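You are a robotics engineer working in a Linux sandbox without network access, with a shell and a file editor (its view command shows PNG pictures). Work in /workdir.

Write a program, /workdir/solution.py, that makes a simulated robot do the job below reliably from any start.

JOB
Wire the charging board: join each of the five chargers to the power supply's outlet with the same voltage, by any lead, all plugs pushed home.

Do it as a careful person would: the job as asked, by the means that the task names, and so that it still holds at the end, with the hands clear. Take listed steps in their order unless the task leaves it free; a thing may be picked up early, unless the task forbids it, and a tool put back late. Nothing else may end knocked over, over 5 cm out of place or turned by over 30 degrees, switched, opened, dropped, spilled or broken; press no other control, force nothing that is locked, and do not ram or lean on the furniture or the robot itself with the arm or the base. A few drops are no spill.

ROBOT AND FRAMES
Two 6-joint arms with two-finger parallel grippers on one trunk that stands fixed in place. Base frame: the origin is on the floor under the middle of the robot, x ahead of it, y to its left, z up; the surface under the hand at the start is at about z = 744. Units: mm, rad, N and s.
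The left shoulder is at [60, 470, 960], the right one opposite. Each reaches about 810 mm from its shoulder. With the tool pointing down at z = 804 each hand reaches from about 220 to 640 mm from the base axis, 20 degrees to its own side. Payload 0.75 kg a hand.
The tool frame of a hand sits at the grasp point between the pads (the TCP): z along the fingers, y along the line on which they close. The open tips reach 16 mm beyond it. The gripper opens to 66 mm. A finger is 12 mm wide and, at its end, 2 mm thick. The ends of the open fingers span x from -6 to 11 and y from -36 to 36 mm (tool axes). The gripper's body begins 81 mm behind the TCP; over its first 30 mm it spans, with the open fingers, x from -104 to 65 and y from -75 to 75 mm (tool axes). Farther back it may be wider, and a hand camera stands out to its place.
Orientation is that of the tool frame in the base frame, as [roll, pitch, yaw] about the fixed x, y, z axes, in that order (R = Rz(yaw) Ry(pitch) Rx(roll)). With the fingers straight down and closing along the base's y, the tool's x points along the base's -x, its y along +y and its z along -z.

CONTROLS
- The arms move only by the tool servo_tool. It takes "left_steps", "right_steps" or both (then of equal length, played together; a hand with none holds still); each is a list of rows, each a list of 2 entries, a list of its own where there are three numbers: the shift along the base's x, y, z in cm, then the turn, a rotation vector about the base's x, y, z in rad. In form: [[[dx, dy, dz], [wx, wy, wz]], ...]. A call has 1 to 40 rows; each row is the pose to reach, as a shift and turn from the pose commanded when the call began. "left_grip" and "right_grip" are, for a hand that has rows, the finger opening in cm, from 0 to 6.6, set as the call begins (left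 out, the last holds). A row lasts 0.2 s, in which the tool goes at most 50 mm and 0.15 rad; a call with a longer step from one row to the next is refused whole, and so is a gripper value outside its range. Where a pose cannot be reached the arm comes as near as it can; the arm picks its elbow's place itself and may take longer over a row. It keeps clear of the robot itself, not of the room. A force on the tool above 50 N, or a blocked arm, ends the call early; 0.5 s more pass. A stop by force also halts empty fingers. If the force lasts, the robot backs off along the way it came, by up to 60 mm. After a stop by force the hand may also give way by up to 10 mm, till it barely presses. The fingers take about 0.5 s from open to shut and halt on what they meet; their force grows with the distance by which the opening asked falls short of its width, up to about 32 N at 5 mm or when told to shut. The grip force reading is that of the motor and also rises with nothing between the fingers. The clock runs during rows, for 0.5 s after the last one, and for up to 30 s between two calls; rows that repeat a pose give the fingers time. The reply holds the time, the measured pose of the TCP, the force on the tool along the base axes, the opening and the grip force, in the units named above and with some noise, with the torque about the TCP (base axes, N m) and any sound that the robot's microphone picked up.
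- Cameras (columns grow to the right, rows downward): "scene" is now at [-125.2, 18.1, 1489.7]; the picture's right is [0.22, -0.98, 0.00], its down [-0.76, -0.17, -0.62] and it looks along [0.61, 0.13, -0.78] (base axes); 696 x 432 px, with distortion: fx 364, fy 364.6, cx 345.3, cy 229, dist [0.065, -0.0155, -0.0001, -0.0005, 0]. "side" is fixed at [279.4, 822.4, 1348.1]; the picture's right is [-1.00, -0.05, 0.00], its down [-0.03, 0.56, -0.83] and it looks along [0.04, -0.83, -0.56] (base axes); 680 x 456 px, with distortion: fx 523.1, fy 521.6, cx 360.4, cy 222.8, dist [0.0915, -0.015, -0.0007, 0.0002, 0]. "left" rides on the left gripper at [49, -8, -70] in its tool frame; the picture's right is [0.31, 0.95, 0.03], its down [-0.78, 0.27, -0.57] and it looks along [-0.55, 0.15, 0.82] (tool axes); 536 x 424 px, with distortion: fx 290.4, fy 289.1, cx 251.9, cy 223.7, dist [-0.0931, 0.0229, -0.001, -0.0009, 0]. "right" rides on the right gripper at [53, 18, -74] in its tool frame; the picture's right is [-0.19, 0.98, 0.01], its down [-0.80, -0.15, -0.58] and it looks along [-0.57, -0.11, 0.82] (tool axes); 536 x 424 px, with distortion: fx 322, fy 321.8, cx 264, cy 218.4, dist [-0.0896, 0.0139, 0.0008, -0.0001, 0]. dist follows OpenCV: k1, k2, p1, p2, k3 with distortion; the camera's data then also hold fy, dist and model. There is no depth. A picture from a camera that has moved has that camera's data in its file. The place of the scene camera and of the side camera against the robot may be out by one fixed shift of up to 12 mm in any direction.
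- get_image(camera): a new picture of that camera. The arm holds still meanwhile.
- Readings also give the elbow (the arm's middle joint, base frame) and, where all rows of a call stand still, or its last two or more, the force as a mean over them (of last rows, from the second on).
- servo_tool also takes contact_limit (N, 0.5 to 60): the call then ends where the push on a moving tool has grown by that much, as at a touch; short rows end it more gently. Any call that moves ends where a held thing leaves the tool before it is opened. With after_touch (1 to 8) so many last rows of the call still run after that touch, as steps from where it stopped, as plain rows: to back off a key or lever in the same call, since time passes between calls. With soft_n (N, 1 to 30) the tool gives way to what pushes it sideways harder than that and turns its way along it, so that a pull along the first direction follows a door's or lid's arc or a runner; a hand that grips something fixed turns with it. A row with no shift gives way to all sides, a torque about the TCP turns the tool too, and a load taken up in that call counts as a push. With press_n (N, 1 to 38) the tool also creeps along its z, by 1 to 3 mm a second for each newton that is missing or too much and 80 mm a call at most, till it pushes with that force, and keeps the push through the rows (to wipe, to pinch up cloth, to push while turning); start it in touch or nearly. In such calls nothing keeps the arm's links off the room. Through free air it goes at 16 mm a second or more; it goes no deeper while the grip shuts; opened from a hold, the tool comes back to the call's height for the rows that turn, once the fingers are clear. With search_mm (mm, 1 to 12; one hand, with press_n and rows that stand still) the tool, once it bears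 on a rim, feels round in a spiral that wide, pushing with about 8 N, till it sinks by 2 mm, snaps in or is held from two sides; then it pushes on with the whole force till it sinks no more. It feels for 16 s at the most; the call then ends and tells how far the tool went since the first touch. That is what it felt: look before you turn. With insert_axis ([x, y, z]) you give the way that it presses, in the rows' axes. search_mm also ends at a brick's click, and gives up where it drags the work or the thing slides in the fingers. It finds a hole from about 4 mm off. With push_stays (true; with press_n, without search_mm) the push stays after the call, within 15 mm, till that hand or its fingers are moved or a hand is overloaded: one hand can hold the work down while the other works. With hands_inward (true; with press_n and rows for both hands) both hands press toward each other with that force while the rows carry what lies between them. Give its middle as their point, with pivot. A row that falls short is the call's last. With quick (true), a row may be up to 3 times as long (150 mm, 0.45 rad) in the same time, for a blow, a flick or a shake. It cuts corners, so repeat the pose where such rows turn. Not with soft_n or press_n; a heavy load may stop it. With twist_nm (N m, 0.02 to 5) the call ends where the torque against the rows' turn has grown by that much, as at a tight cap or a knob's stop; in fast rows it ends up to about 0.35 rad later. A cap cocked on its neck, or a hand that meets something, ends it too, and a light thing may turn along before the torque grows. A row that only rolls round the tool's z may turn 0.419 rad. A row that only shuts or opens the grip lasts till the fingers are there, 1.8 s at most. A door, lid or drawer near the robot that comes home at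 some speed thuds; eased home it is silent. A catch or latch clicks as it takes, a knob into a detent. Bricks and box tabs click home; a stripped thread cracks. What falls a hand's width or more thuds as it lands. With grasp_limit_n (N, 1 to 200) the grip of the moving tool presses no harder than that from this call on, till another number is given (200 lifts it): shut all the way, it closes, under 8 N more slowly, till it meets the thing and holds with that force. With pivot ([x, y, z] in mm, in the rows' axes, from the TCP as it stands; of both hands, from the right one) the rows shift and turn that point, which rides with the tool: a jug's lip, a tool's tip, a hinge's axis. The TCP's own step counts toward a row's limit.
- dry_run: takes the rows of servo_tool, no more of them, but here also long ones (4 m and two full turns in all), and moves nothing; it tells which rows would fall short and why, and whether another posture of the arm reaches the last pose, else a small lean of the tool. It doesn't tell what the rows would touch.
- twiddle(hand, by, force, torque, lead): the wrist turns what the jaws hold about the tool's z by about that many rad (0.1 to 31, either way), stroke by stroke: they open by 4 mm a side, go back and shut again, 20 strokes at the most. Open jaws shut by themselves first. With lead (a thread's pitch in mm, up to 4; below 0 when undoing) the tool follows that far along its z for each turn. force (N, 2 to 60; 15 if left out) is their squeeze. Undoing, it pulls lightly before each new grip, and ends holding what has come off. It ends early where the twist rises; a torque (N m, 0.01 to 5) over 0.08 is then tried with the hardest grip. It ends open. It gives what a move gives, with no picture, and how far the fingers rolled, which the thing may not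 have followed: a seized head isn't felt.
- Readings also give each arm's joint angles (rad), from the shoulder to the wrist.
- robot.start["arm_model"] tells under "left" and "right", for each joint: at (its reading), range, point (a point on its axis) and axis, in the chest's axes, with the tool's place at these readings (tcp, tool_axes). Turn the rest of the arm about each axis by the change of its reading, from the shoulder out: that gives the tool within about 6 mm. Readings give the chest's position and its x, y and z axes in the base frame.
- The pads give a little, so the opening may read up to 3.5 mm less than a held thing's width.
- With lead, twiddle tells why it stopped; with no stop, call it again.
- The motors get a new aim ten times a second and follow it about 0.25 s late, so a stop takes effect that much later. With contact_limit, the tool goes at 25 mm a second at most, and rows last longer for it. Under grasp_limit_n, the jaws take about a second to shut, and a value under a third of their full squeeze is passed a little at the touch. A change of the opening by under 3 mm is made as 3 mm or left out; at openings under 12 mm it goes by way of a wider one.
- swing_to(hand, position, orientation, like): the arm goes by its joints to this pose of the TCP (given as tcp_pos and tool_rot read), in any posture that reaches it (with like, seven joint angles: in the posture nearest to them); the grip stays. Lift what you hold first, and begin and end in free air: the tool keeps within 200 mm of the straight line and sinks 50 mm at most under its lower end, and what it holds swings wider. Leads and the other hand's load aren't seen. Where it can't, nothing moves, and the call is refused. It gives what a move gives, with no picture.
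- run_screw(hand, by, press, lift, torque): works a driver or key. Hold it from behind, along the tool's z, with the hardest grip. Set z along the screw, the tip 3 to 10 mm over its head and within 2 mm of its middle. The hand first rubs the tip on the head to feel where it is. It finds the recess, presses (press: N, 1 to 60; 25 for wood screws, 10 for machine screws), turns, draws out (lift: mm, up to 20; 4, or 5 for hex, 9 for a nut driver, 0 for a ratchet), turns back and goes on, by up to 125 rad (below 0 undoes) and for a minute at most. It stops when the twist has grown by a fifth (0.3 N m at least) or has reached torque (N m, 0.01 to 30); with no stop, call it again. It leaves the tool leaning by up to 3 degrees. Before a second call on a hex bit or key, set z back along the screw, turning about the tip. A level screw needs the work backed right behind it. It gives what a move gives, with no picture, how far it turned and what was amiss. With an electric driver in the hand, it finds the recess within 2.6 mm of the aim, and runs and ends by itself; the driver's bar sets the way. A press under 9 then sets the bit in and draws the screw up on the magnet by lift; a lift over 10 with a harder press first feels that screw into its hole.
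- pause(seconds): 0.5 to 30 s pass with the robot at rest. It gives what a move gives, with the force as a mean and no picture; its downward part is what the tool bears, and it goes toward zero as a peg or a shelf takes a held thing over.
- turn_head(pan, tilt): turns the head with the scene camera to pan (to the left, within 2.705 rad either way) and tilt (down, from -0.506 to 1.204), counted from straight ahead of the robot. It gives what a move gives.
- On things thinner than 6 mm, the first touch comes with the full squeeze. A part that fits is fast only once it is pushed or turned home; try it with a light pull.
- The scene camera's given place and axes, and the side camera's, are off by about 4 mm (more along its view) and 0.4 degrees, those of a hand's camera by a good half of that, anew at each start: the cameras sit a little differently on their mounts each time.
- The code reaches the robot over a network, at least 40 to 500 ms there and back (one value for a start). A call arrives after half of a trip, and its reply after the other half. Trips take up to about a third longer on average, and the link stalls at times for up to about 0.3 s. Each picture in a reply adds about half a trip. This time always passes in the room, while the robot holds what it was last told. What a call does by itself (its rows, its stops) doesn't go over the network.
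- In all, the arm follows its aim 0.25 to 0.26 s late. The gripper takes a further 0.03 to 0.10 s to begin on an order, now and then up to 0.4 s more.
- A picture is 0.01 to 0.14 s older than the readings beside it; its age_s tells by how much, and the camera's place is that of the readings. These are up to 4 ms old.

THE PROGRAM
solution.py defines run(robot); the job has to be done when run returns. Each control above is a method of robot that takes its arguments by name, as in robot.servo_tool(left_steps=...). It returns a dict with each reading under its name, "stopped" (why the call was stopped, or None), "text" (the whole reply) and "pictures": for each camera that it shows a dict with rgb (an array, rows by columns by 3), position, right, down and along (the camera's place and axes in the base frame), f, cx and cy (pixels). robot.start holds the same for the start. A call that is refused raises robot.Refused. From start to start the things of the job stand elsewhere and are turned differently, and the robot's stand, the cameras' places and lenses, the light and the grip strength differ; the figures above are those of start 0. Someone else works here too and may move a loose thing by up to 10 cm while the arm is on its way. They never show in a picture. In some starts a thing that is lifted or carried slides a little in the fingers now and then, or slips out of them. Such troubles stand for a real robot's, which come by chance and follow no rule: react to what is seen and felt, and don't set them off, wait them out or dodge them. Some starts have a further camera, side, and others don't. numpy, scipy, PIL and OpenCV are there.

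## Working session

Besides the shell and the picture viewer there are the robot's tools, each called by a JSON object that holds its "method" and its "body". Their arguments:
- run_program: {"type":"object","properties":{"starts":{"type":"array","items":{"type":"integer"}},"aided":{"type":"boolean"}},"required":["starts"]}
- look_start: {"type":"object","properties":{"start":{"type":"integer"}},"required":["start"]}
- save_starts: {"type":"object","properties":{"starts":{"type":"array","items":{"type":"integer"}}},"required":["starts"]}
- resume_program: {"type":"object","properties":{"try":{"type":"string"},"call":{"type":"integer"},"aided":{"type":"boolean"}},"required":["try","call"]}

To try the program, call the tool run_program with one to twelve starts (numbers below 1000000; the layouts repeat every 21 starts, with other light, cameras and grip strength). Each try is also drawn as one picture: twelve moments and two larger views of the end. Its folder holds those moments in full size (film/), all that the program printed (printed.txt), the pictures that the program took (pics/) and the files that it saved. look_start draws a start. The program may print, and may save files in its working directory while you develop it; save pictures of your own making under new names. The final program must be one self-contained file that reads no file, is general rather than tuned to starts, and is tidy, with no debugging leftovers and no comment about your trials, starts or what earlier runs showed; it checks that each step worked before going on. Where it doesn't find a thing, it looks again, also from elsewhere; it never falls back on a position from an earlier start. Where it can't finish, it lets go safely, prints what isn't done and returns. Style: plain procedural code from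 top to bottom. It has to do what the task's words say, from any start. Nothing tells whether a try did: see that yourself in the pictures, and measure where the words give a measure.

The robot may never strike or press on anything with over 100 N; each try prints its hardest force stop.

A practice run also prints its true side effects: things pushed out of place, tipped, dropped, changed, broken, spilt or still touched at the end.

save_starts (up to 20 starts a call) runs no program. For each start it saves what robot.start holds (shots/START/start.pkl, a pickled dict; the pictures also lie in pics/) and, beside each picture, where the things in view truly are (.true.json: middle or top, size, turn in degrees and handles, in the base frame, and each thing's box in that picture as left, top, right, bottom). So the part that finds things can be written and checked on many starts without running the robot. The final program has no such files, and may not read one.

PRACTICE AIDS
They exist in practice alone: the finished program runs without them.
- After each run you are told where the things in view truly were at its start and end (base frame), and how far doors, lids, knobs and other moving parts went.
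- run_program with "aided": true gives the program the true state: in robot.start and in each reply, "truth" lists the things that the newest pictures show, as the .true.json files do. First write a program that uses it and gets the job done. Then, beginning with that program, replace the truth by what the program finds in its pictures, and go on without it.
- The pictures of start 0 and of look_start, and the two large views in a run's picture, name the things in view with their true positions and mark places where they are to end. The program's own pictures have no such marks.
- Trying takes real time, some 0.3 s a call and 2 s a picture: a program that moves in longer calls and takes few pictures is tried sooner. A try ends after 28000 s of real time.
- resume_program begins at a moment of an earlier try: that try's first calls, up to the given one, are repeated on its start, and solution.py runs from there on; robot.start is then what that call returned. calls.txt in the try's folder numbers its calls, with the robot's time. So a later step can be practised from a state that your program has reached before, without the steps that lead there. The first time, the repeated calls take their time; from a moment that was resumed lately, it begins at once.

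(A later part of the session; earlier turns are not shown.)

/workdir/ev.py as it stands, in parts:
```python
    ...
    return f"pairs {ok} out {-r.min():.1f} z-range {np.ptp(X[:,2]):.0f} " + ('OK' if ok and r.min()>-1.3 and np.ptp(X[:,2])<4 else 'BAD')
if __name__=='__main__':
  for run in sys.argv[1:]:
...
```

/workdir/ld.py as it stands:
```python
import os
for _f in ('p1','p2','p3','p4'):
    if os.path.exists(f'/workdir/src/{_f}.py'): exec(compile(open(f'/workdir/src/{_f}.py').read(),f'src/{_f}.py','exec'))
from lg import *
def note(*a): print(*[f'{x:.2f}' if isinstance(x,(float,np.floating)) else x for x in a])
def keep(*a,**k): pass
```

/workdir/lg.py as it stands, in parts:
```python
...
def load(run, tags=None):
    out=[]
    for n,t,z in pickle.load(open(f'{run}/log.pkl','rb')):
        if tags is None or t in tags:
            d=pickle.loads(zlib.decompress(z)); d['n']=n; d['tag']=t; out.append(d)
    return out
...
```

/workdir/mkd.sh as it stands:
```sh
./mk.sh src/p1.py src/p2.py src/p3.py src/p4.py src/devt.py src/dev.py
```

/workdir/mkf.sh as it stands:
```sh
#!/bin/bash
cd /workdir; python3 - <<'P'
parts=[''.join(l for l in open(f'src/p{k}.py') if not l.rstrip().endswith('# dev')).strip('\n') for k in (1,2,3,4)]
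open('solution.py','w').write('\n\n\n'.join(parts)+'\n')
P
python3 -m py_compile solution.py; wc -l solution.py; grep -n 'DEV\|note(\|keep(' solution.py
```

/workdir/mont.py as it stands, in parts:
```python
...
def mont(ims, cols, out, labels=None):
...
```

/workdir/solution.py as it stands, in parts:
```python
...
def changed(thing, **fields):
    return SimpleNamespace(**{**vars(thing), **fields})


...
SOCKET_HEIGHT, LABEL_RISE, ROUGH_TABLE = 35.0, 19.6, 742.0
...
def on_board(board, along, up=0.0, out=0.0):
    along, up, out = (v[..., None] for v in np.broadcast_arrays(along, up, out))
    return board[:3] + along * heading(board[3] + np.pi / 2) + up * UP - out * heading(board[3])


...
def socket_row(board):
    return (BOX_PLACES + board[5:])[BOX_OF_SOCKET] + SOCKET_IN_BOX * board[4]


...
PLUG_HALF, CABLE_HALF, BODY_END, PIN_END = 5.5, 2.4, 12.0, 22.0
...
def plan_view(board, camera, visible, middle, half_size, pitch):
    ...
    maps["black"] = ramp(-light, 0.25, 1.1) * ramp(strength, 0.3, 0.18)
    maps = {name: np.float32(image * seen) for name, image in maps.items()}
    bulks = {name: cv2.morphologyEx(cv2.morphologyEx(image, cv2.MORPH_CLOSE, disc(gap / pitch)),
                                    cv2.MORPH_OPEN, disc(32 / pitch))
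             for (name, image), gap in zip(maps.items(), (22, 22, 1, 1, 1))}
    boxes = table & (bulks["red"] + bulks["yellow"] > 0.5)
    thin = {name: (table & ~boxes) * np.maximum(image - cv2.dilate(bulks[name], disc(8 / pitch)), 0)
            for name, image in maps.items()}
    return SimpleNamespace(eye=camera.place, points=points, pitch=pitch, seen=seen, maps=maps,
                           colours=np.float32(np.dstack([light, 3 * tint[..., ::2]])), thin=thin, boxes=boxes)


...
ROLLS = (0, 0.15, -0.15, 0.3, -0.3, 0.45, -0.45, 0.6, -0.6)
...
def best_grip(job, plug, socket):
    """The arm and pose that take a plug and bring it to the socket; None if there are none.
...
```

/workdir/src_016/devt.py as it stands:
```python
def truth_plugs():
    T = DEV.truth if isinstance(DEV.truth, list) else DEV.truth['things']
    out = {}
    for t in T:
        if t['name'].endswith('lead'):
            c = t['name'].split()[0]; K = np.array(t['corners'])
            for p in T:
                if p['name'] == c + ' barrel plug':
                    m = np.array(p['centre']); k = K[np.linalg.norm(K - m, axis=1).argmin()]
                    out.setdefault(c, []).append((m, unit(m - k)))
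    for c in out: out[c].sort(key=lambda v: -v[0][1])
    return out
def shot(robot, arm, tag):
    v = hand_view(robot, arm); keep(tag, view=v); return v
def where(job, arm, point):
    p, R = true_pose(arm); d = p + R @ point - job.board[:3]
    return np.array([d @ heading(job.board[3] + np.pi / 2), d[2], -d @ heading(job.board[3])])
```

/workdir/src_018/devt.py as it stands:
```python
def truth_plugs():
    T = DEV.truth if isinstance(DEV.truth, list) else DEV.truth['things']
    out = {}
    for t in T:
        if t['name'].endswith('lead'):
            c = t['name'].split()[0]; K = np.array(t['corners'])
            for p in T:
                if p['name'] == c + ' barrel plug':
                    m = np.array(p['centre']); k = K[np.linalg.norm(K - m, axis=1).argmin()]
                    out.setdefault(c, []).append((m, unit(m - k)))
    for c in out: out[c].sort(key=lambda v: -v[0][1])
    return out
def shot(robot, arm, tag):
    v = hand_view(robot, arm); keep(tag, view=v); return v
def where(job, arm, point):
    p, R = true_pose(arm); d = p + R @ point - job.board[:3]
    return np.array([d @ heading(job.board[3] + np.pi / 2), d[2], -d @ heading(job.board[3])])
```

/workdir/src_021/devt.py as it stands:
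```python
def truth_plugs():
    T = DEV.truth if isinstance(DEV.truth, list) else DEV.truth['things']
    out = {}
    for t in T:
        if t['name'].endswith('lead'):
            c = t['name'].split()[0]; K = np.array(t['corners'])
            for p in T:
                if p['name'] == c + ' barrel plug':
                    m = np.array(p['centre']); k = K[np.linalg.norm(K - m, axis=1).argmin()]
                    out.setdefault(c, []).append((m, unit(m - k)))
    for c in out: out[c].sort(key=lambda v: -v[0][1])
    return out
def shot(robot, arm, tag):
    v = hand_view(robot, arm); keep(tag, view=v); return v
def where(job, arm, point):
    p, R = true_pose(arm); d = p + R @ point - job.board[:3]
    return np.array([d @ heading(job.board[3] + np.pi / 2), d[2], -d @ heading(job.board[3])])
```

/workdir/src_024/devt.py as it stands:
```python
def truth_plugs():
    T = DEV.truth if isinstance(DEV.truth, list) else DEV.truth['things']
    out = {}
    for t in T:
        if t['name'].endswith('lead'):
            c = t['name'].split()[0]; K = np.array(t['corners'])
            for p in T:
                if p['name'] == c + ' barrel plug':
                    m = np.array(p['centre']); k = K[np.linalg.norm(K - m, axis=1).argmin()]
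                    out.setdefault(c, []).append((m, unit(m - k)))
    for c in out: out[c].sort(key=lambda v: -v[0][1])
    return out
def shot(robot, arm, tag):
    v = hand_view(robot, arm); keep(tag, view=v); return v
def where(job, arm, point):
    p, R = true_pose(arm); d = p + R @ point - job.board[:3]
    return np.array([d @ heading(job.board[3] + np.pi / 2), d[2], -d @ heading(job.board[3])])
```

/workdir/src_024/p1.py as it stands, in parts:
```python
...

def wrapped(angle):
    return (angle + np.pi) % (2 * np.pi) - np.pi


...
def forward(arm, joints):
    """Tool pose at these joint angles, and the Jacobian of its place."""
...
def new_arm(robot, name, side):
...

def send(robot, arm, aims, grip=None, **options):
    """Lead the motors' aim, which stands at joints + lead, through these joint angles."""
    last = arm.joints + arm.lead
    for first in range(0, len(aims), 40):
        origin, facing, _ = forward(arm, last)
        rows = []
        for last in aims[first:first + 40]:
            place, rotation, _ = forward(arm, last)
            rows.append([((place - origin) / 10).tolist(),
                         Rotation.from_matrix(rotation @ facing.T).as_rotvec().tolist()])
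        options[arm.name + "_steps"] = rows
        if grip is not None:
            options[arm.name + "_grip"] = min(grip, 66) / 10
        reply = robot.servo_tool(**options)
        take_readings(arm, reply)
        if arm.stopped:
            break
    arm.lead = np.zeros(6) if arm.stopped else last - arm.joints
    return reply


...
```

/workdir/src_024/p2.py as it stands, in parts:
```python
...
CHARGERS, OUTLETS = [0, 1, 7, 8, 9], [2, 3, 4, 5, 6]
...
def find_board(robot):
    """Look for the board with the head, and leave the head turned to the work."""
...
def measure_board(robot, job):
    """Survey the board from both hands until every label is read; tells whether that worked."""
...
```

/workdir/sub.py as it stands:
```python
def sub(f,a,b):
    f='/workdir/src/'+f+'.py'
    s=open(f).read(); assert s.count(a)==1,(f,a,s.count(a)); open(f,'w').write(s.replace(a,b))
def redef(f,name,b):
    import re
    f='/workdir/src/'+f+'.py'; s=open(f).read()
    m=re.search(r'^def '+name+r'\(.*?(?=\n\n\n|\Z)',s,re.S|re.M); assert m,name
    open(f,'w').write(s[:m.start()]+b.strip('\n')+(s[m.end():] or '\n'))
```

```bash
cd /workdir && cat src/p2.py
```

```text
# ---------------------------------------------------------------- the board

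# The board's make at size 1: six boxes in a row, of which the third is the supply. It only
# guides the search. The board's pose, the boxes' size and places, and the labels are measured.
BOX_PLACES = np.array([252, 161, 0, -151, -226.6, -302.4])
BOX_HALF_WIDTHS = [28, 28, 94, 28, 28, 28]
BOX_COLOURS = np.array([[1, 0.78, 0.12], [0.48, 0.65, 0.38], [0.33, 0.36, 0.4], [1.2, 1.2, 1.15],
                        [0.18, 0.38, 0.7], [0.9, 0.22, 0.2]])
WOOD_COLOUR = [0.85, 0.65, 0.42]
BOX_OF_SOCKET = np.array([0, 1, 2, 2, 2, 2, 2, 3, 4, 5])
SOCKET_IN_BOX = 37.4 * np.array([0, 0, 2, 1, 0, -1, -2, 0, 0, 0])
CHARGERS, OUTLETS = [0, 1, 7, 8, 9], [2, 3, 4, 5, 6]
CHARGER_COLOURS = ["yellow", "green", "white", "blue", "red"]
SOCKET_HEIGHT, LABEL_RISE, ROUGH_TABLE = 35.0, 19.6, 742.0

# A board is x, y, z and yaw of the supply's middle outlet, the size, and each box's shift.
BOARD_SPREAD = np.array([15, 12, 8, 0.02, 0.04] + [1.0] * 6)


def on_board(board, along, up=0.0, out=0.0):
    along, up, out = (v[..., None] for v in np.broadcast_arrays(along, up, out))
    return board[:3] + along * heading(board[3] + np.pi / 2) + up * UP - out * heading(board[3])


def board_coordinates(board, points):
    offset = points - board[:3]
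    return offset @ heading(board[3] + np.pi / 2), offset @ UP, -offset @ heading(board[3])


def socket_row(board):
    return (BOX_PLACES + board[5:])[BOX_OF_SOCKET] + SOCKET_IN_BOX * board[4]


def scene_view(robot):
    return camera_from(robot.get_image(camera="scene")["pictures"]["scene"])


def spot_board(camera, height):
    """Find the board in a scene picture, given its sockets' height; None if it isn't seen."""
    x, y = grid((200, 800, 4.0), (-700, 700, 4.0))
    above = colours_at(camera, np.stack([x, y, x * 0 + height + 20], -1))
    table = np.median(above[(x > 280) & (x < 420) & (abs(y) < 200)], 0) + 1
    hue, saturation, value = cv2.split(cv2.cvtColor(above / table, cv2.COLOR_RGB2HSV))
    blobs = {}
    for box, middle, width, least in ((0, 48, 14, 0.5), (1, 105, 40, 0.18), (4, 214, 22, 0.4),
                                      (5, 2, 16, 0.45)):
        match = (abs((hue - middle + 180) % 360 - 180) < width) & (saturation > least)
        blobs[box] = np.sqrt(abs(cv2.blur(np.float32(match & (value > 0.3)), (14, 24))))
    yaws = np.radians(np.arange(-25, 26))
    votes = np.array([sum(ndimage.shift(blob, -heading(yaw + np.pi / 2)[:2] * BOX_PLACES[box] / 4,
                                        order=0) for box, blob in blobs.items()) for yaw in yaws])
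    k, row, column = np.unravel_index(votes.argmax(), votes.shape)

    def board_at(v):
        return np.r_[v[0], v[1], height, v[2], 1.03, np.zeros(6)]

    up, along = grid((32, -34, -1.5), (300, -350, -1.5))
    front = np.zeros(up.shape + (3,), np.float32) + np.float32(WOOD_COLOUR)
    for place, half, colour in zip(BOX_PLACES, BOX_HALF_WIDTHS, BOX_COLOURS):
        front[(abs(along - place) < half * 1.03) & (up > -18.5)] = colour
    for place in socket_row(board_at(np.zeros(3))):
        front[(abs(along - place) < 16.5) & (abs(up - 20) < 8.5)] = 1.0
    front = cv2.GaussianBlur(front, (0, 0), 1.3)
    front = unit((front - front.mean((0, 1))).ravel())

    def likeness(v):
        seen = colours_at(camera, on_board(board_at(v), along, up)) / table
        seen = (seen - seen.mean((0, 1))).ravel()
        return seen @ front / (np.linalg.norm(seen) + 1e-6)

    rough = max((np.array([x[row, column] + back, y[row, column], yaws[k] + skew])
                 for back in range(-70, 1, 5) for skew in (-0.03, 0, 0.03)), key=likeness)
    best, score = climb(likeness, rough, np.array([4, 4, 0.015]))
    return board_at(best) if score > 0.5 else None


def find_board(robot):
    """Look for the board with the head, and leave the head turned to the work."""
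    for pan, tilt in ((0, 0.95), (0.35, 0.85), (-0.35, 0.85), (0, 0.7)):
        robot.turn_head(pan=pan, tilt=tilt)
        board = spot_board(scene_view(robot), ROUGH_TABLE + SOCKET_HEIGHT)
        if board is not None:
            return board
    return None


def hole_contrast(grey, pitch):
    """How much darker a socket-sized disc is than its ring: on average, and on the worst side."""
    down, right = grid(*[(-5, 5.01, pitch)] * 2)
    radius, angle = np.hypot(down, right), np.arctan2(down, right)
    disc = np.clip((2.7 - radius) / pitch + 0.5, 0, 1) * (0.3 + radius / 2.7)
    ring = np.exp(-((radius - 3.45) / 0.35) ** 2)
    arcs = [ring * (np.cos(angle - k * np.pi / 3) > 0.8) for k in range(6)]
    steps = [cv2.filter2D(np.log(grey + 12), -1, arc / arc.sum() - disc / disc.sum())
             for arc in arcs]
    return np.mean(steps, 0), np.min(steps, 0)


def rough_marks(view, board, doubt):
    """Spot holes with writing over them, and tell by their spacing which sockets they are."""
    up, along = grid((90, -70, -0.5), (330, -380, -0.5))
    points = on_board(board, along, up)
    grey = colours_at(view, points).mean(2)
    paper = cv2.morphologyEx(grey, cv2.MORPH_CLOSE, np.ones((11, 11)))
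    ink = (paper - grey) / (paper + 40)
    writing = 2 * (cv2.blur(ink, (45, 23)) - cv2.blur(ink, (45, 47)))
    writing = np.roll(cv2.dilate(writing, np.ones((9, 1))), 40, 0)
    mean, worst = hole_contrast(grey, 0.5)
    score = np.clip(writing / 0.15, 0, 1) * np.tanh(np.maximum(worst, 0) / 0.1)
    score *= np.linalg.norm(points - view.place, axis=-1) < 340
    tops = (score * mean == ndimage.maximum_filter(score * mean, 45)) & (score > 0.15)
    spots, weights = along[tops] + 1j * up[tops], np.sqrt(score[tops])
    row, best, marks = socket_row(board), 1.5, []
    for a, b in itertools.permutations(range(len(spots)), 2):
        for first, second in itertools.combinations(range(len(row)), 2):
            stretch = (spots[a] - spots[b]) / (row[first] - row[second])
            if abs(stretch - 1) > 0.25:
                continue
            misses = abs((spots[a] + stretch * (row - row[first]))[:, None] - spots)
            fits = weights * np.maximum(1 - (misses / 7) ** 2, 0)
            total = (fits.max(1).sum() - abs(stretch - 1) ** 2 / 0.06
                     - abs(spots[a] + spots[b] - row[first] - row[second]) ** 2 / (4 * doubt) ** 2)
            if total > best:
                best = total
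                marks = [(k, 0, project(view, points[tops][fits[k].argmax()]))
                         for k in range(len(row)) if fits[k].max() > 0.25]
    return marks


def face_patch(view, board, socket):
    """The face round a socket at four cells a mm of size 1: coordinates, points and colours."""
    up, along = grid((36, -12, -0.25), (24, -24, -0.25))
    points = on_board(board, socket_row(board)[socket] + along * board[4], up * board[4])
    return up, along, points, colours_at(view, points)


def find_hole(view, board, socket, doubt):
    """Where the picture shows a socket's hole on the face; None if it doesn't."""
    up, along, points, colours = face_patch(view, board, socket)
    mean, worst = hole_contrast(colours.mean(2), 0.25)
    likely = (np.hypot(up, along) < doubt) & (worst > 0.04) & (worst > 0.4 * mean)
    if not likely.any():
        return None
    i, j = np.unravel_index((mean * likely).argmax(), mean.shape)
    down, right = peak(mean[i - 1:i + 2, j]) - 1, peak(mean[i, j - 1:j + 2]) - 1
    if np.isnan(down + right):
        return None
    return (points[i, j] + down * (points[1, 0] - points[0, 0])
            + right * (points[0, 1] - points[0, 0]))


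def find_label(view, board, socket):
    """Where the picture shows the middle of a socket's label; None without its four edges."""
    up, along, _, colours = face_patch(view, board, socket)
    up = up - LABEL_RISE
    white = cv2.GaussianBlur(colours.min(2), (0, 0), 1.5)
    white /= np.percentile(white[(abs(up) < 8) & (abs(along) < 15)], 90) + 10
    middle = []
    for image, across, beside, half, span in ((white.T, along[0], up[:, 0], 16, 4.5),
                                              (white, up[:, 0], along[0], 8.5, 11)):
        slope = np.median(np.gradient(image, axis=0)[:, abs(beside) < span], axis=1)
        edges = []
        for side in (1, -1):
            near = abs(across - side * half) < 2.5
            if (side * slope[near]).max() < 0.02:
                return None
            edges.append(across[near][0] - 0.25 * peak(side * slope[near]))
        if not abs(edges[0] - edges[1] - 2 * half) < 1.3:
            return None
        middle.append(np.mean(edges) * board[4])
    return on_board(board, socket_row(board)[socket] + middle[0], LABEL_RISE * board[4] + middle[1])


def exact_marks(view, board):
    """Pixels of the holes (kind 0) and labels (kind 1) that lie close to where they should."""
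    marks, free = [], cv2.erode(finger_mask(view), np.ones((11, 11)), borderValue=0)
    for socket, place in enumerate(on_board(board, socket_row(board))):
        sight = place - view.place
        if np.linalg.norm(sight) > 320 or unit(sight) @ heading(board[3]) < 0.45:
            continue
        found = find_hole(view, board, socket, 3.5), find_label(view, board, socket)
        for kind, point in enumerate(found):
            if point is not None and sample(free, project(view, point[None, None]))[0, 0] > 0.9:
                marks.append((socket, kind, project(view, point)))
    return marks


def mark_misses(view, board, error):
    sockets, kinds, pixels = (np.array(column) for column in zip(*view.marks))
    points = on_board(board, socket_row(board)[sockets], LABEL_RISE * board[4] * kinds, -0.2 * kinds)
    return (project(placed(view, error), points) - pixels).ravel()


def adjust(job):
    """Fit the board and both arms' errors to all the marks that the hand cameras have seen."""
    size, each = len(BOARD_SPREAD), len(ARM_SPREAD)
    spread = np.r_[BOARD_SPREAD, ARM_SPREAD, ARM_SPREAD]
    prior = np.r_[job.first_board, np.zeros(2 * each)]
    state = np.concatenate([job.board] + [arm.error for arm in job.arms])
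    for sweep in range(4):
        normal, slope = np.eye(len(state)), (state - prior) / spread
        for view in (view for view in job.views if view.marks):
            used = np.r_[:size, np.arange(each) + size + each * (view.arm is job.arms[1])]
            trials = state[used] + np.vstack([0 * used, np.diag(spread[used]) * 1e-3])
            misses = np.array([mark_misses(view, v[:size], v[size:]) for v in trials])
            miss, jacobian = misses[0], (misses[1:] - misses[0]).T / 1e-3
            shake = jacobian[:, size:size + 6] / ARM_SPREAD[:6] * 0.0012
            noise = np.full(len(miss), view.noise ** 2)
            weight = np.linalg.inv(np.diag(noise) + shake @ shake.T)
            if sweep > 1:
                weight = np.linalg.inv(np.diag(noise + (noise * (weight @ miss)) ** 2)
                                       + shake @ shake.T)
            normal[np.ix_(used, used)] += jacobian.T @ weight @ jacobian
            slope[used] += jacobian.T @ weight @ miss
        state = state - spread * np.linalg.solve(normal, slope)
    job.board, job.arms[0].error, job.arms[1].error = np.split(state, [size, size + each])


def survey_pose(job, arm, along, distance):
    """A pose that shows this part of the row past the fingertips, unlike the earlier ones."""
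    target = on_board(job.board, along, 12.0)
    earlier = [view.joints for view in job.views if view.arm is arm]
    best, pose = -np.inf, None
    for yaw, lean, roll in itertools.product((-0.45, -0.2, 0, 0.25), (0.5, 0.65, 0.8),
                                             (-0.55, -0.3, 0, 0.25)):
        rotation = hand_rotation(job.board[3] + yaw * arm.side, lean, roll * arm.side)
        place = target - rotation @ (np.array([-0.27, 0, 0.96]) * distance + arm.mount[0])
        if ease(arm, place, rotation) < 0.1 or place[2] < job.board[2] + 65:
            continue
        joints = joints_for(arm, place, rotation)
        novelty = min((np.linalg.norm((joints - q) * [2, 1, 1, 1, 2, 1]) for q in earlier), default=0)
        merit = novelty - 1.2 * abs(yaw) - 0.8 * abs(roll) + lean
        if merit > best:
            best, pose = merit, (place, rotation)
    return pose


def survey(robot, job, arm, stations):
    """Look along the board with one hand, to measure both the board and that arm's errors."""
    for along, distance in stations:
        pose = survey_pose(job, arm, along, distance)
        if pose is None:
            continue
        if arm.parked:
            move(robot, arm, pose[0] + 50 * UP, pose[1], grip=66, step=36)
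        move(robot, arm, *pose, grip=66)
        view = hand_view(robot, arm)
        known = sum(len(other.marks) for other in job.views if other.arm is arm)
        view.marks, view.noise = rough_marks(view, job.board, 10 if known > 12 else 22), 1.0
        job.views.append(view)
        adjust(job)
        view.marks, view.noise = exact_marks(placed(view), job.board), 0.15
        adjust(job)
    park(robot, arm)


def label_picture(job, socket):
    """The writing on a socket's label, from the picture that shows all of it largest."""
    up, along = grid((7.5, -7.6, -0.25), (14.5, -14.6, -0.25))
    size = job.board[4]
    points = on_board(job.board, socket_row(job.board)[socket] + along * size, (LABEL_RISE + up) * size)
    best, writing = 200, None
    for view in job.views:
        pixels = project(placed(view), points)
        area = cv2.contourArea(np.float32([pixels[0, 0], pixels[0, -1], pixels[-1, -1], pixels[-1, 0]]))
        if len(view.marks) > 2 and area > best and sample(finger_mask(view), pixels).min() > 0.5:
            best, writing = area, cv2.GaussianBlur(sample(view.rgb, pixels).mean(2), (0, 0), 2)
    return writing


def pair_sockets(labels):
    """Pair each charger with the outlet whose label shows the same voltage."""
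    likeness = np.array([[cv2.matchTemplate(labels[charger], labels[outlet][4:-4, 5:-5],
                                            cv2.TM_CCOEFF_NORMED).max()
                          for outlet in OUTLETS] for charger in CHARGERS])
    return [(CHARGERS[a], OUTLETS[b]) for a, b in zip(*optimize.linear_sum_assignment(-likeness))
            if likeness[a, b] > 0.8]


def measure_board(robot, job):
    """Survey the board from both hands until every label is read; tells whether that worked."""
    left, right = job.arms
    for shift in (0, 25, -25):
        job.views, job.board = [], job.first_board
        for arm in job.arms:
            arm.error, arm.mount = np.zeros(len(ARM_SPREAD)), arm.told_mount
        for arm, places in ((left, (110, 60, 215, 190, 120, 40, 0, -60, -150)),
                            (right, (-110, -60, -255, -215, -130, -40, 0, 60, 140))):
            distances = (220, 195, 170, 185, 160, 170, 160, 175, 175)
            survey(robot, job, arm, zip(np.add(places, shift), distances))
            views = [view for view in job.views if view.arm is arm]
            if views:
                find_mount(arm, views)
                adjust(job)
        for view in job.views:
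            view.marks = exact_marks(placed(view), job.board)
        adjust(job)
        job.labels = [label_picture(job, socket) for socket in range(len(BOX_OF_SOCKET))]
        good = [sum(len(view.marks) > 3 and view.arm is arm for view in job.views)
                for arm in job.arms]
        if min(good) >= 3 and all(label is not None for label in job.labels):
            job.pairs = pair_sockets(job.labels)
            if len(job.pairs) == len(CHARGERS):
                return True
    return False
```

```bash
cd /workdir && python3 - <<'E'
from sub import *
sub('p1','''def send(robot''','''def in_rows(arm, before, after):
    """The way between two sets of joint angles, cut into steps that a row can take."""
    (begin, facing, _), (end, rotation, _) = forward(arm, before), forward(arm, after)
    angle = Rotation.from_matrix(rotation @ facing.T).magnitude()
    return np.linspace(before, after, 2 + int(max(np.linalg.norm(end - begin) / 46, angle / 0.135)))[1:]


def send(robot''')
sub('p1','''    last = arm.joints + arm.lead
    for first''','''    last = arm.joints + arm.lead
    aims = np.vstack([in_rows(arm, before, after) for before, after in zip([last, *aims], aims)])
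    for first''')
E
sed -n '/PLUG black to 3/,/SEATED/p' runs/025_start104/notes.txt | sed 's/  */ /g' | cut -c1-110; python3 j8.py runs/025_start{85,90,91,93,96,103,104} 2>&1 | tail -30 | cut -c1-150
```

```text
[77 170s] ---- PLUG black to 3 [272 66] yaw 1.40 score 0.97
[84 180s] fit 0.85 moved [ 0.98 4.19 -1.38] dyaw 0.11 pitch -0.02
[84 180s] hold l direct behind 1 room [12. 12.] roll -0.15 m -0.22
[90 189s] down [1.94 0.69 5.17] [-10.6 5. 16.4]
[92 190s] closed 10.80 [ 2.75 -0. 13.47] hover 1.85 lateral -2.59
[102 213s] front [-0.33 0.76 2.11] 10.30 [ 0. 0.8 -3.8]
[104 215s] push 4 [-1.09 3.5 -0.87] 10.30 [-11.6 9.3 2.5]
[105 216s] push 8 [-1.26 3.41 -0.97] 10.30 [-14.9 7.7 4.1]
[106 217s] push 12 [-1.37 3.31 -1.07] 10.30 [-17. 6. 2.9]
[107 219s] push 16 [-1.5 3.21 -1.16] 10.30 [-19. 3.6 3.6]
[109 220s] FAILED
[114 227s] front [-0.43 1.98 1.98] 10.30 [-7.7 7.4 0.8]
[116 228s] push 4 [ 1.84 2.31 -0.97] 10.30 [-10.9 6.1 2.2]
[117 229s] push 8 [ 1.69 2.22 -1.06] 10.30 [-16.3 8.4 4.2]
[118 231s] push 12 [ 1.68 2.11 -1.16] 10.10 [-18.3 7.1 3.6]
[119 232s] push 16 [ 1.54 2.01 -1.16] 10.10 [-21.2 7.4 4. ]
[121 234s] FAILED
[128 242s] front [-0.61 -2.8 4.2 ] 10.10 [ 0.5 -1.2 -3.6]
[130 243s] push 4 [-1.62 0.72 -0.93] 10.10 [-11. 6.7 4.5]
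[131 244s] push 8 [-0.11 -2.59 -4.73] 10.10 [-9.2 3.3 -1.4]
[132 246s] REPLY servo_tool ['heard: snap']
[132 246s] push 12 [-0.11 -2.47 -8.88] 10.10 [-14.4 7.3 0.7]
[133 247s] more 0.97
[136 252s] SEATED 3
016_start5 600 [-1.5  -2.58  1.78  0.    0.05  0.    2.51  6.    1.    1.   -0.34  1.46 -0.14]
019_start69 216 [-2.34 -3.77  3.    0.    0.   -0.04  2.04  4.   -1.    1.   -0.03  0.98  0.  ]
019_start70 260 [-1.06 -2.28  2.21  0.   -0.05 -0.01  1.99  4.    1.    1.   -0.06  3.04 -0.15]
019_start70 296 [-0.71  1.8   1.79 -0.    0.05 -0.   -0.73  5.    1.    1.    0.94  2.04 -0.3 ]
019_start72 143 [ 0.36  3.49  4.47 -0.3   0.05  0.    0.74  2.   -1.    1.    0.85  1.97  0.01]
019_start72 387 [ 0.33  2.06  3.76 -0.3   0.    0.01 -0.24  8.   -1.    1.    0.24  1.97 -0.15]
019_start78 76 [ 0.21  3.93  3.58 -0.3   0.05 -0.01  1.14  0.    1.    1.    1.26  1.36 -0.  ]
019_start80 75 [ 1.45  1.58  2.31  0.    0.05 -0.02  0.83  0.    1.    1.   -0.53  3.3  -0.  ]
025_start90 205 [ 0.29 -1.52  1.46  0.    0.   -0.   -0.32  0.    1.    1.    0.52  0.79  0.01]
025_start104 103 [-0.58  2.59  1.85 -0.15  0.05 -0.02 -1.36  3.    1.    1.    0.76  1.19 -0.  ]
213 [-0.05  0.16] [1.13 2.17]
```

```bash
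cd /workdir && ./mkf.sh; awk 'length>100 {print FILENAME": "FNR": "$0}' solution.py | cut -c14-
```

```text
1488 solution.py
198:     return np.linspace(before, after, 2 + int(max(np.linalg.norm(end - begin) / 46, angle / 0.135)))[1:]
559:     points = on_board(board, socket_row(board)[sockets], LABEL_RISE * board[4] * kinds, -0.2 * kinds)
600:         novelty = min((np.linalg.norm((joints - q) * [2, 1, 1, 1, 2, 1]) for q in earlier), default=0)
630:     points = on_board(job.board, socket_row(job.board)[socket] + along * size, (LABEL_RISE + up) * size)
634:         area = cv2.contourArea(np.float32([pixels[0, 0], pixels[0, -1], pixels[-1, -1], pixels[-1, 0]]))
688:                    for x, radius in ((-12, 4.2), (-22, 3.0)) for angle in np.arange(12) * np.pi / 6])
753:                            colours=np.float32(np.dstack([light, 3 * tint[..., ::2]])), thin=thin, boxes=boxes)
873:     holds = [changed(plug, place=plug.place - behind * axis, behind=behind, half=PLUG_HALF * board[4])
886:             holds.append(changed(plug, place=np.r_[place[:2], lying_height(board)], yaw=yaw, pitch=0.0,
1012:     """A pose that shows the target between the open fingers from above, slanting along and across yaw."""
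1016:     for swing, lean, roll in itertools.product(np.arange(-5, 6) * 0.55, (-0.3, -0.1, 0.1, 0.3), ROLLS):
1148:         settle(robot, arm, middle + height * upward, rotation, PAD, 0.3 * gaps.min(), tries, step=step)
1202:                 grip = best_grip(job, changed(plug, place=place, yaw=plug.yaw + swing, pitch=0), purpose)
1375:     """The socket for a plug; a lead's first one keeps to its side, or the other would swing wide."""
```

```bash
cd /workdir && cat > ed4.py <<'E'
from sub import *
sub('p1','''    return np.linspace(before, after, 2 + int(max(np.linalg.norm(end - begin) / 46, angle / 0.135)))[1:]
''','''    count = 1 + int(max(np.linalg.norm(end - begin) / 46, angle / 0.135))
    return np.linspace(before, after, count + 1)[1:]
''')
sub('p2','''    points = on_board(board, socket_row(board)[sockets], LABEL_RISE * board[4] * kinds, -0.2 * kinds)
''','''    points = on_board(board, socket_row(board)[sockets], LABEL_RISE * board[4] * kinds,
                      -0.2 * kinds)
''')
sub('p2','''for q in earlier), default=0)''','''for q in earlier),
                      default=0)''')
sub('p2','''    size = job.board[4]
    points = on_board(job.board, socket_row(job.board)[socket] + along * size, (LABEL_RISE + up) * size)
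''','''    board, size = job.board, job.board[4]
    points = on_board(board, socket_row(board)[socket] + along * size, (LABEL_RISE + up) * size)
''')
sub('p2','''np.float32([pixels[0, 0], pixels[0, -1], pixels[-1, -1], pixels[-1, 0]])''','''np.float32(pixels[[0, 0, -1, -1], [0, -1, -1, 0]])''')
sub('p3','''((-12, 4.2), (-22, 3.0)) for angle''','''((-12, 4.2), (-22, 3.0))
                   for angle''')
sub('p3','''    return SimpleNamespace(eye=camera.place''','''    colours = np.float32(np.dstack([light, 3 * tint[..., ::2]]))
    return SimpleNamespace(eye=camera.place''')
sub('p3','''colours=np.float32(np.dstack([light, 3 * tint[..., ::2]])), thin''','''colours=colours, thin''')
sub('p3','''behind=behind, half=PLUG_HALF * board[4])
             for behind in (1, 3.5, -1.5, 6)]''','''behind=behind,
                     half=PLUG_HALF * board[4]) for behind in (1, 3.5, -1.5, 6)]''')
sub('p3','''yaw=yaw, pitch=0.0,
                                 behind=behind''','''yaw=yaw,
                                 pitch=0.0, behind=behind''')
sub('p4','''    """A pose that shows the target between the open fingers from above, slanting along and across yaw."""''',
'''    """A pose that shows the target between the open fingers, slanting along and across yaw."""''')
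sub('p4','''    for swing, lean, roll in itertools.product(np.arange(-5, 6) * 0.55, (-0.3, -0.1, 0.1, 0.3), ROLLS):
''','''    swings = np.arange(-5, 6) * 0.55
    for swing, lean, roll in itertools.product(swings, (-0.3, -0.1, 0.1, 0.3), ROLLS):
''')
sub('p4','''0.3 * gaps.min(), tries, step=step)''','''0.3 * gaps.min(), tries,
               step=step)''')
sub('p4','''                grip = best_grip(job, changed(plug, place=place, yaw=plug.yaw + swing, pitch=0), purpose)
''','''                laid = changed(plug, place=place, yaw=plug.yaw + swing, pitch=0.0)
                grip = best_grip(job, laid, purpose)
''')
sub('p4','''"""The socket for a plug; a lead's first one keeps to its side, or the other would swing wide."""''',
'''"""The socket for a plug; a lead's first plug keeps to its side, lest the other swing wide."""''')
E
python3 ed4.py; ./mkf.sh; awk 'length>100' solution.py; python3 - <<'E'
import ast,re
s=open('/workdir/solution.py').read(); t=ast.parse(s)
names=[n.name for n in t.body if isinstance(n,ast.FunctionDef)]+[x.id for n in t.body if isinstance(n,ast.Assign) for tg in n.targets for x in ast.walk(tg) if isinstance(x,ast.Name)]
print('unused:',[n for n in names if len(re.findall(r'\b'+n+r'\b',s))<2])
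import builtins
glob=set(names)|{'np','cv2','itertools','SimpleNamespace','ndimage','optimize','Rotation'}|set(dir(builtins))
for f in t.body:
    if isinstance(f,ast.FunctionDef):
        st={x.id for x in ast.walk(f) if isinstance(x,ast.Name) and isinstance(x.ctx,ast.Store)}|{a.arg for x in ast.walk(f) if isinstance(x,ast.arguments) for a in x.args+[y for y in (x.vararg,x.kwarg) if y]}|{x.name for x in ast.walk(f) if isinstance(x,(ast.FunctionDef,ast.ExceptHandler))}
        ld={x.id for x in ast.walk(f) if isinstance(x,ast.Name) and isinstance(x.ctx,ast.Load)}
        if ld-st-glob or st-ld-{'_',f.name}: print(f.name,'undefined',ld-st-glob,'unused',st-ld-{'_',f.name})
E
cp -r src src_026; ./mkd.sh; cat jd.py
```

```text
1496 solution.py
unused: ['wrapped', 'run']
import sys
from ev import judge
for l in sys.stdin:
    w=l.split()
    if not w: continue
    v=list(map(float,w[1:])); P=[('krwby'[k//2],v[3*k:3*k+3]) for k in range(len(v)//3)]
    print(w[0],judge(P))
```

```bash
cd /workdir && python3 - <<'E'
from sub import *
w='''def wrapped(angle):
    return (angle + np.pi) % (2 * np.pi) - np.pi
'''
sub('p1',w+'\n\n','')
open('src/devt.py','a').write(w); open('ld.py','a').write(w)
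E
./mkd.sh
```

```text
(no output)
```

{"method": "run_program", "body": {"starts": [105,107,108,109,110,113,115,116,118,119,120,121], "aided": true}}

```text
start 105: the simulator could not run this start; take another

start 107: the simulator could not run this start; take another

start 108: the simulator could not run this start; take another

start 109: the program ran to its end; ended at 333 s after 130 calls; force stops 0; side effects: none; picture: runs/026_start109/film.png
truly, at the start (base frame, mm): black lead middle [292.0, 55.0, 742.0]; black barrel plug middle [262.0, 264.0, 745.0], turned 166.0 degrees; black barrel plug middle [283.0, -160.0, 745.0], turned -120.0 degrees; red lead middle [334.0, 103.0, 742.0]; red barrel plug middle [359.0, 310.0, 745.0], turned 144.0 degrees; red barrel plug middle [357.0, -108.0, 745.0], turned -42.0 degrees; white lead middle [412.0, 3.0, 742.0]; white barrel plug middle [368.0, 214.0, 745.0], turned 170.0 degrees; white barrel plug middle [406.0, -205.0, 745.0], turned -36.0 degrees; blue lead middle [453.0, 144.0, 742.0]; blue barrel plug middle [421.0, 356.0, 745.0], turned 110.0 degrees; blue barrel plug middle [496.0, -70.0, 745.0], turned 65.0 degrees; yellow lead middle [437.0, 58.0, 743.0]; yellow barrel plug middle [407.0, 271.0, 745.0], turned -167.0 degrees; yellow barrel plug middle [464.0, -152.0, 745.0], turned -173.0 degrees; lever handle middle [531.0, 567.0, 830.0], turned 96.0 degrees
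truly, at the end (base frame, mm): black lead middle [292.0, 55.0, 742.0]; black barrel plug middle [262.0, 264.0, 745.0], turned 166.0 degrees; black barrel plug middle [283.0, -160.0, 745.0], turned -120.0 degrees; red lead middle [334.0, 103.0, 742.0]; red barrel plug middle [359.0, 310.0, 745.0], turned 144.0 degrees; red barrel plug middle [357.0, -108.0, 745.0], turned -42.0 degrees; white lead middle [412.0, 3.0, 742.0]; white barrel plug middle [368.0, 214.0, 745.0], turned 170.0 degrees; white barrel plug middle [406.0, -205.0, 745.0], turned -36.0 degrees; blue lead middle [453.0, 144.0, 742.0]; blue barrel plug middle [421.0, 356.0, 745.0], turned 110.0 degrees; blue barrel plug middle [496.0, -70.0, 745.0], turned 65.0 degrees; yellow lead middle [437.0, 58.0, 743.0]; yellow barrel plug middle [407.0, 271.0, 745.0], turned -167.0 degrees; yellow barrel plug middle [464.0, -152.0, 745.0], turned -173.0 degrees; left case latch middle [594.0, -507.0, 966.0], turned to 85.0 degrees (shut 0.0, open 85.0)
truly, parts that move: left case latch turns from 0 (shut) to 85 (open) degrees: 85 at the start, 85 to 85 on the way, 85 at the end
The board and its labels could not be made out.
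Not done: the yellow charger is not joined to its outlet.
Not done: the green charger is not joined to its outlet.
Not done: the white charger is not joined to its outlet.
Not done: the blue charger is not joined to its outlet.
Not done: the red charger is not joined to its outlet.

start 110: the simulator could not run this start; take another

start 113: the simulator could not run this start; take another

start 115: the simulator could not run this start; take another

start 116: the simulator could not run this start; take another

start 118: the simulator could not run this start; take another

start 119: the simulator could not run this start; take another

start 120: the simulator could not run this start; take another

start 121: the simulator could not run this start; take another
```

```bash
cd /workdir; ls runs | tail -5; df -h /workdir /tmp | cat; du -sh runs; ls runs/026_start109/pics | grep png | tr '\n' ' ' | cut -c1-500; cat runs/026_start109/pics/002_left.json | tr -d ' \n' | cut -c1-500; cat runs/026_start109/notes.txt | head; cat lg.py
```

```text
026_start116
026_start118
026_start119
026_start120
026_start121
Filesystem      Size  Used Avail Use% Mounted on
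/dev/vda        252G  6.6G   75G   9% /
/dev/vda        252G  6.6G   75G   9% /
4.8G	runs
000_left.png 000_right.png 000_scene.png 000_side.png 005_scene.png 009_left.png 012_left.png 014_left.png 019_left.png 024_left.png 026_left.png 029_left.png 031_left.png 034_left.png 041_right.png 044_right.png 046_right.png 049_right.png 052_right.png 054_right.png 057_right.png 059_right.png 066_left.png 070_left.png 074_left.png 077_left.png 079_left.png 081_left.png 084_left.png 086_left.png 088_left.png 094_right.png 097_right.png 099_right.png 101_right.png 104_right.png 106_right.png 10
[130 333s] cpu 43.34
import pickle, zlib, sys, numpy as np, cv2, glob
from mont import mont
np.set_printoptions(precision=2, suppress=True, linewidth=200)
def load(run, tags=None):
    out=[]
    for n,t,z in pickle.load(open(f'{run}/log.pkl','rb')):
        if tags is None or t in tags:
            d=pickle.loads(zlib.decompress(z)); d['n']=n; d['tag']=t; out.append(d)
    return out
def truth_plugs(T):
    T = T if isinstance(T, list) else T['things']
    out = {}
    for t in T:
        if t['name'].endswith('lead'):
            c = t['name'].split()[0]; K = np.array(t['corners'])
            for p in T:
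                if p['name'] == c + ' barrel plug':
                    m = np.array(p['centre']); k = K[np.linalg.norm(K - m, axis=1).argmin()]
                    out.setdefault(c, []).append((m, (m - k)/np.linalg.norm(m-k)))
    for c in out: out[c].sort(key=lambda v: -v[0][1])
    return out
def bgr(rgb,g=1): return np.ascontiguousarray(np.uint8(255*(np.clip(rgb,0,255)/255)**g)[...,::-1])cat: runs/026_start109/pics/002_left.json: No such file or directory
```

```bash
cd /workdir && cat runs/026_start109/pics/009_left.json | tr -d ' \n' | cut -c1-420; echo; ls runs/026_start105 runs/026_start105/pics | head; python3 - <<'E'
from ld import *
fs=sorted(glob.glob('runs/026_start109/pics/0*.png'))[4:22]
mont([cv2.resize(cv2.imread(f),(300,237),interpolation=cv2.INTER_AREA) for f in fs],6,'v/m.png',[f[-13:] for f in fs])
E
```

```text
{"position":[319.2,184.5,893.6],"right":[-0.338,0.9109,-0.2364],"down":[0.1365,0.296,0.9454],"along":[0.9312,0.2873,-0.2244],"f":299.8,"cx":263.9,"cy":208.9,"fy":299.7,"dist":[-0.0961,0.0268,-0.0004,0.0,0],"model":"radial","age_s":0.121}

runs/026_start105:
pics
printed.txt
solution.py

runs/026_start105/pics:
000_left.json
000_left.png
000_right.json
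000_right.png
```

View /workdir/v/m.png

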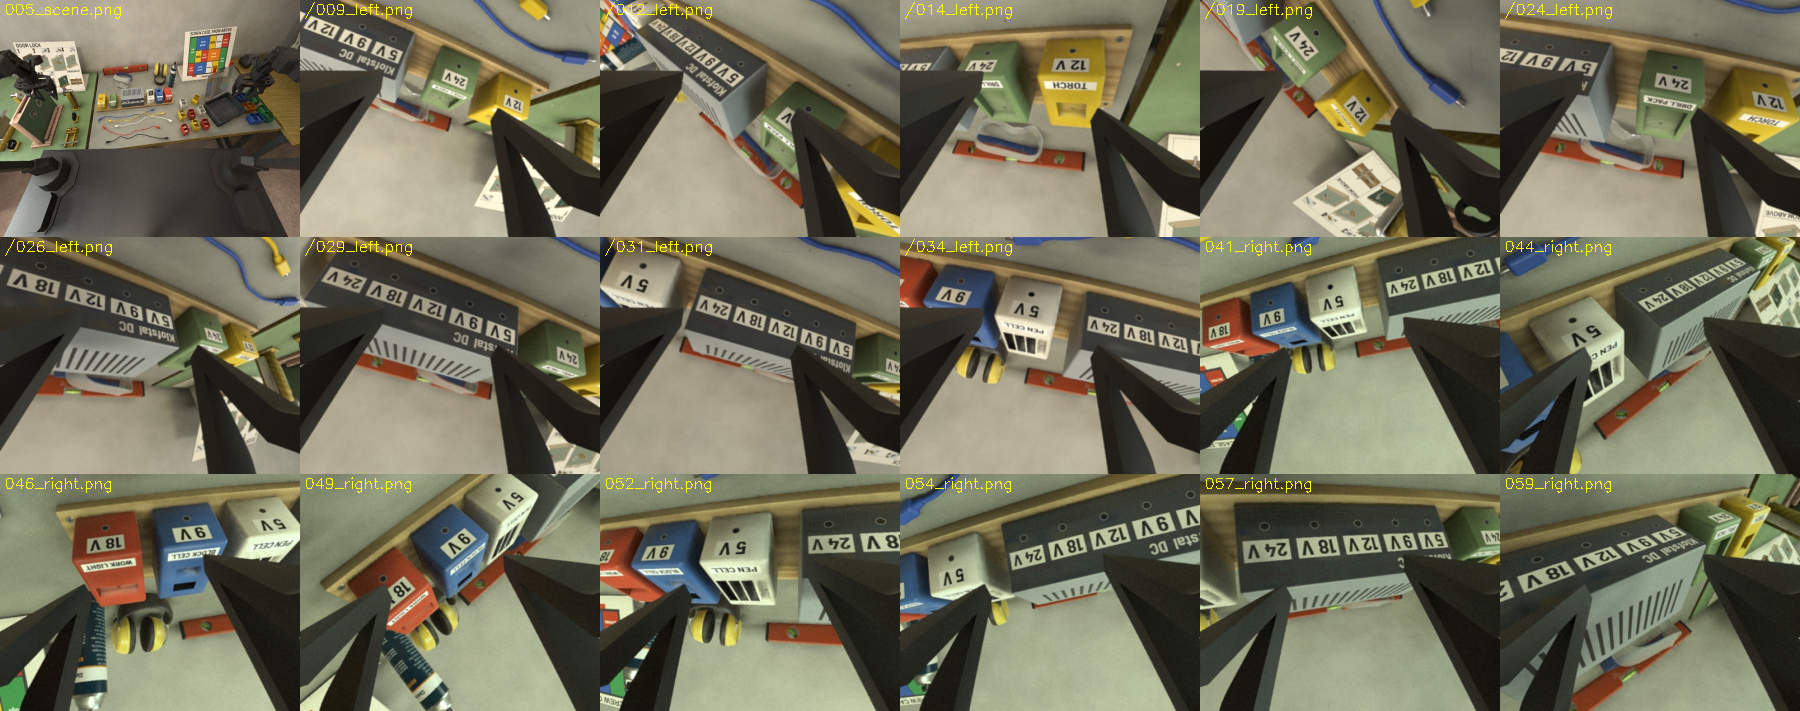

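```bash
cd /workdir && cat > k4.py <<'E'
# replay the survey of a run from its pictures
from ld import *
import json
def pic(f):
    d=json.load(open(f[:-3]+'json')); d['rgb']=cv2.imread(f)[...,::-1].copy(); return d
def replay(run,verbose=True):
    global move,park,survey_pose,pair_sockets
    fs=sorted(glob.glob(run+'/pics/*.png')); st=load(run,['moves'])[0]['start']
    st['pictures']={f.split('_')[-1][:-4]:pic(f) for f in fs if '/000_' in f}; Q=[f for f in fs if '/000_' not in f]
    R=SimpleNamespace(start=st,turn_head=lambda **k:0,get_image=lambda camera:dict(pictures={camera:pic(Q.pop(0))}))
    move=park=lambda *a,**k:0
    survey_pose=lambda job,arm,a,d:(np.zeros(3),0) if Q and arm.name in Q[0] else None
    job=SimpleNamespace(arms=[new_arm(R,'left',1),new_arm(R,'right',-1)],pairs=[])
    job.first_board=find_board(R)
    def ps(labels):
        L=np.array([[cv2.matchTemplate(labels[c],labels[o][4:-4,5:-5],cv2.TM_CCOEFF_NORMED).max() for o in OUTLETS] for c in CHARGERS])
        job.L=L
        if verbose: print(job.board,[len(v.marks) for v in job.views]); print(L)
        job.all=getattr(job,'all',[])+labels
        return PS(labels)
    pair_sockets=ps
    job.ok=measure_board(R,job)
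    return job
PS=pair_sockets
if __name__=='__main__':
    job=replay(sys.argv[1]); print(job.ok,job.board,[len(v.marks) for v in job.views],[l is None for l in job.labels])
    mont([np.uint8(l) for l in job.all],10,'v/m.png',['']*len(job.all))
E
python3 k4.py runs/026_start109
```

```text
Traceback (most recent call last):
  File "/workdir/k4.py", line 26, in <module>
    job=replay(sys.argv[1]); print(job.ok,job.board,[len(v.marks) for v in job.views],[l is None for l in job.labels])
  File "/workdir/k4.py", line 22, in replay
    job.ok=measure_board(R,job)
           ~~~~~~~~~~~~~^^^^^^^
  File "src/p2.py", line 292, in measure_board
    survey(robot, job, arm, zip(np.add(places, shift), distances))
    ~~~~~~^^^^^^^^^^^^^^^^^^^^^^^^^^^^^^^^^^^^^^^^^^^^^^^^^^^^^^^^
  File "src/p2.py", line 248, in survey
    move(robot, arm, *pose, grip=66)
    ~~~~^^^^^^^^^^^^^^^^^^^^^^^^^^^^
  File "src/p1.py", line 253, in move
    reply = send(robot, arm, aims, grip, **options)
  File "src/p1.py", line 212, in send
    reply = robot.servo_tool(**options)
            ^^^^^^^^^^^^^^^^
AttributeError: 'types.SimpleNamespace' object has no attribute 'servo_tool'
```

```bash
cd /workdir && sed -i 's/^import json/import json, ld/; s/    global move.*/    pass/; s/    move=park=/    ld.move=ld.park=/; s/    survey_pose=/    ld.survey_pose=/; s/    pair_sockets=ps/    ld.pair_sockets=ps/' k4.py && python3 k4.py runs/026_start109
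```

```text
[523.41  90.68 773.23   0.1    0.99  -0.2   -0.09  -0.2    0.02   0.12   0.31] [10, 8, 3, 4, 8, 8, 12, 12, 9, 10, 7, 5, 4, 6, 10, 11, 4]
[[0.41 0.32 0.75 0.62 0.37]
 [0.04 0.03 0.46 0.61 0.94]
 [0.99 0.86 0.4  0.09 0.24]
 [0.92 0.95 0.29 0.05 0.12]
 [0.21 0.12 0.68 0.87 0.47]]
[522.87  91.65 772.7    0.1    0.99  -0.31  -0.27  -0.23   0.05   0.21   0.51] [9, 8, 4, 3, 7, 10, 11, 10, 13, 10, 7, 5, 6, 8, 11, 9, 6]
[[ 0.43  0.34  0.93  0.87  0.43]
 [ 0.47  0.45  0.48  0.59  0.63]
 [ 0.77  0.77  0.34  0.27 -0.03]
 [ 0.92  1.    0.32  0.21 -0.  ]
 [ 0.37  0.25  0.79  0.98  0.47]]
[522.48  90.73 772.77   0.1    0.99  -0.33  -0.17  -0.15   0.08   0.18   0.35] [11, 10, 4, 8, 10, 9, 11, 12, 4, 6, 6, 4, 5, 5, 10, 10, 7, 5]
[[0.39 0.45 0.84 0.71 0.47]
 [0.21 0.03 0.47 0.51 0.76]
 [0.57 0.91 0.26 0.23 0.26]
 [0.88 1.   0.42 0.45 0.42]
 [0.54 0.41 0.85 0.98 0.61]]
False [522.48  90.73 772.77   0.1    0.99  -0.33  -0.17  -0.15   0.08   0.18   0.35] [11, 10, 4, 8, 10, 9, 11, 12, 4, 6, 6, 4, 5, 5, 10, 10, 7, 5] [False, False, False, False, False, False, False, False, False, False]
```

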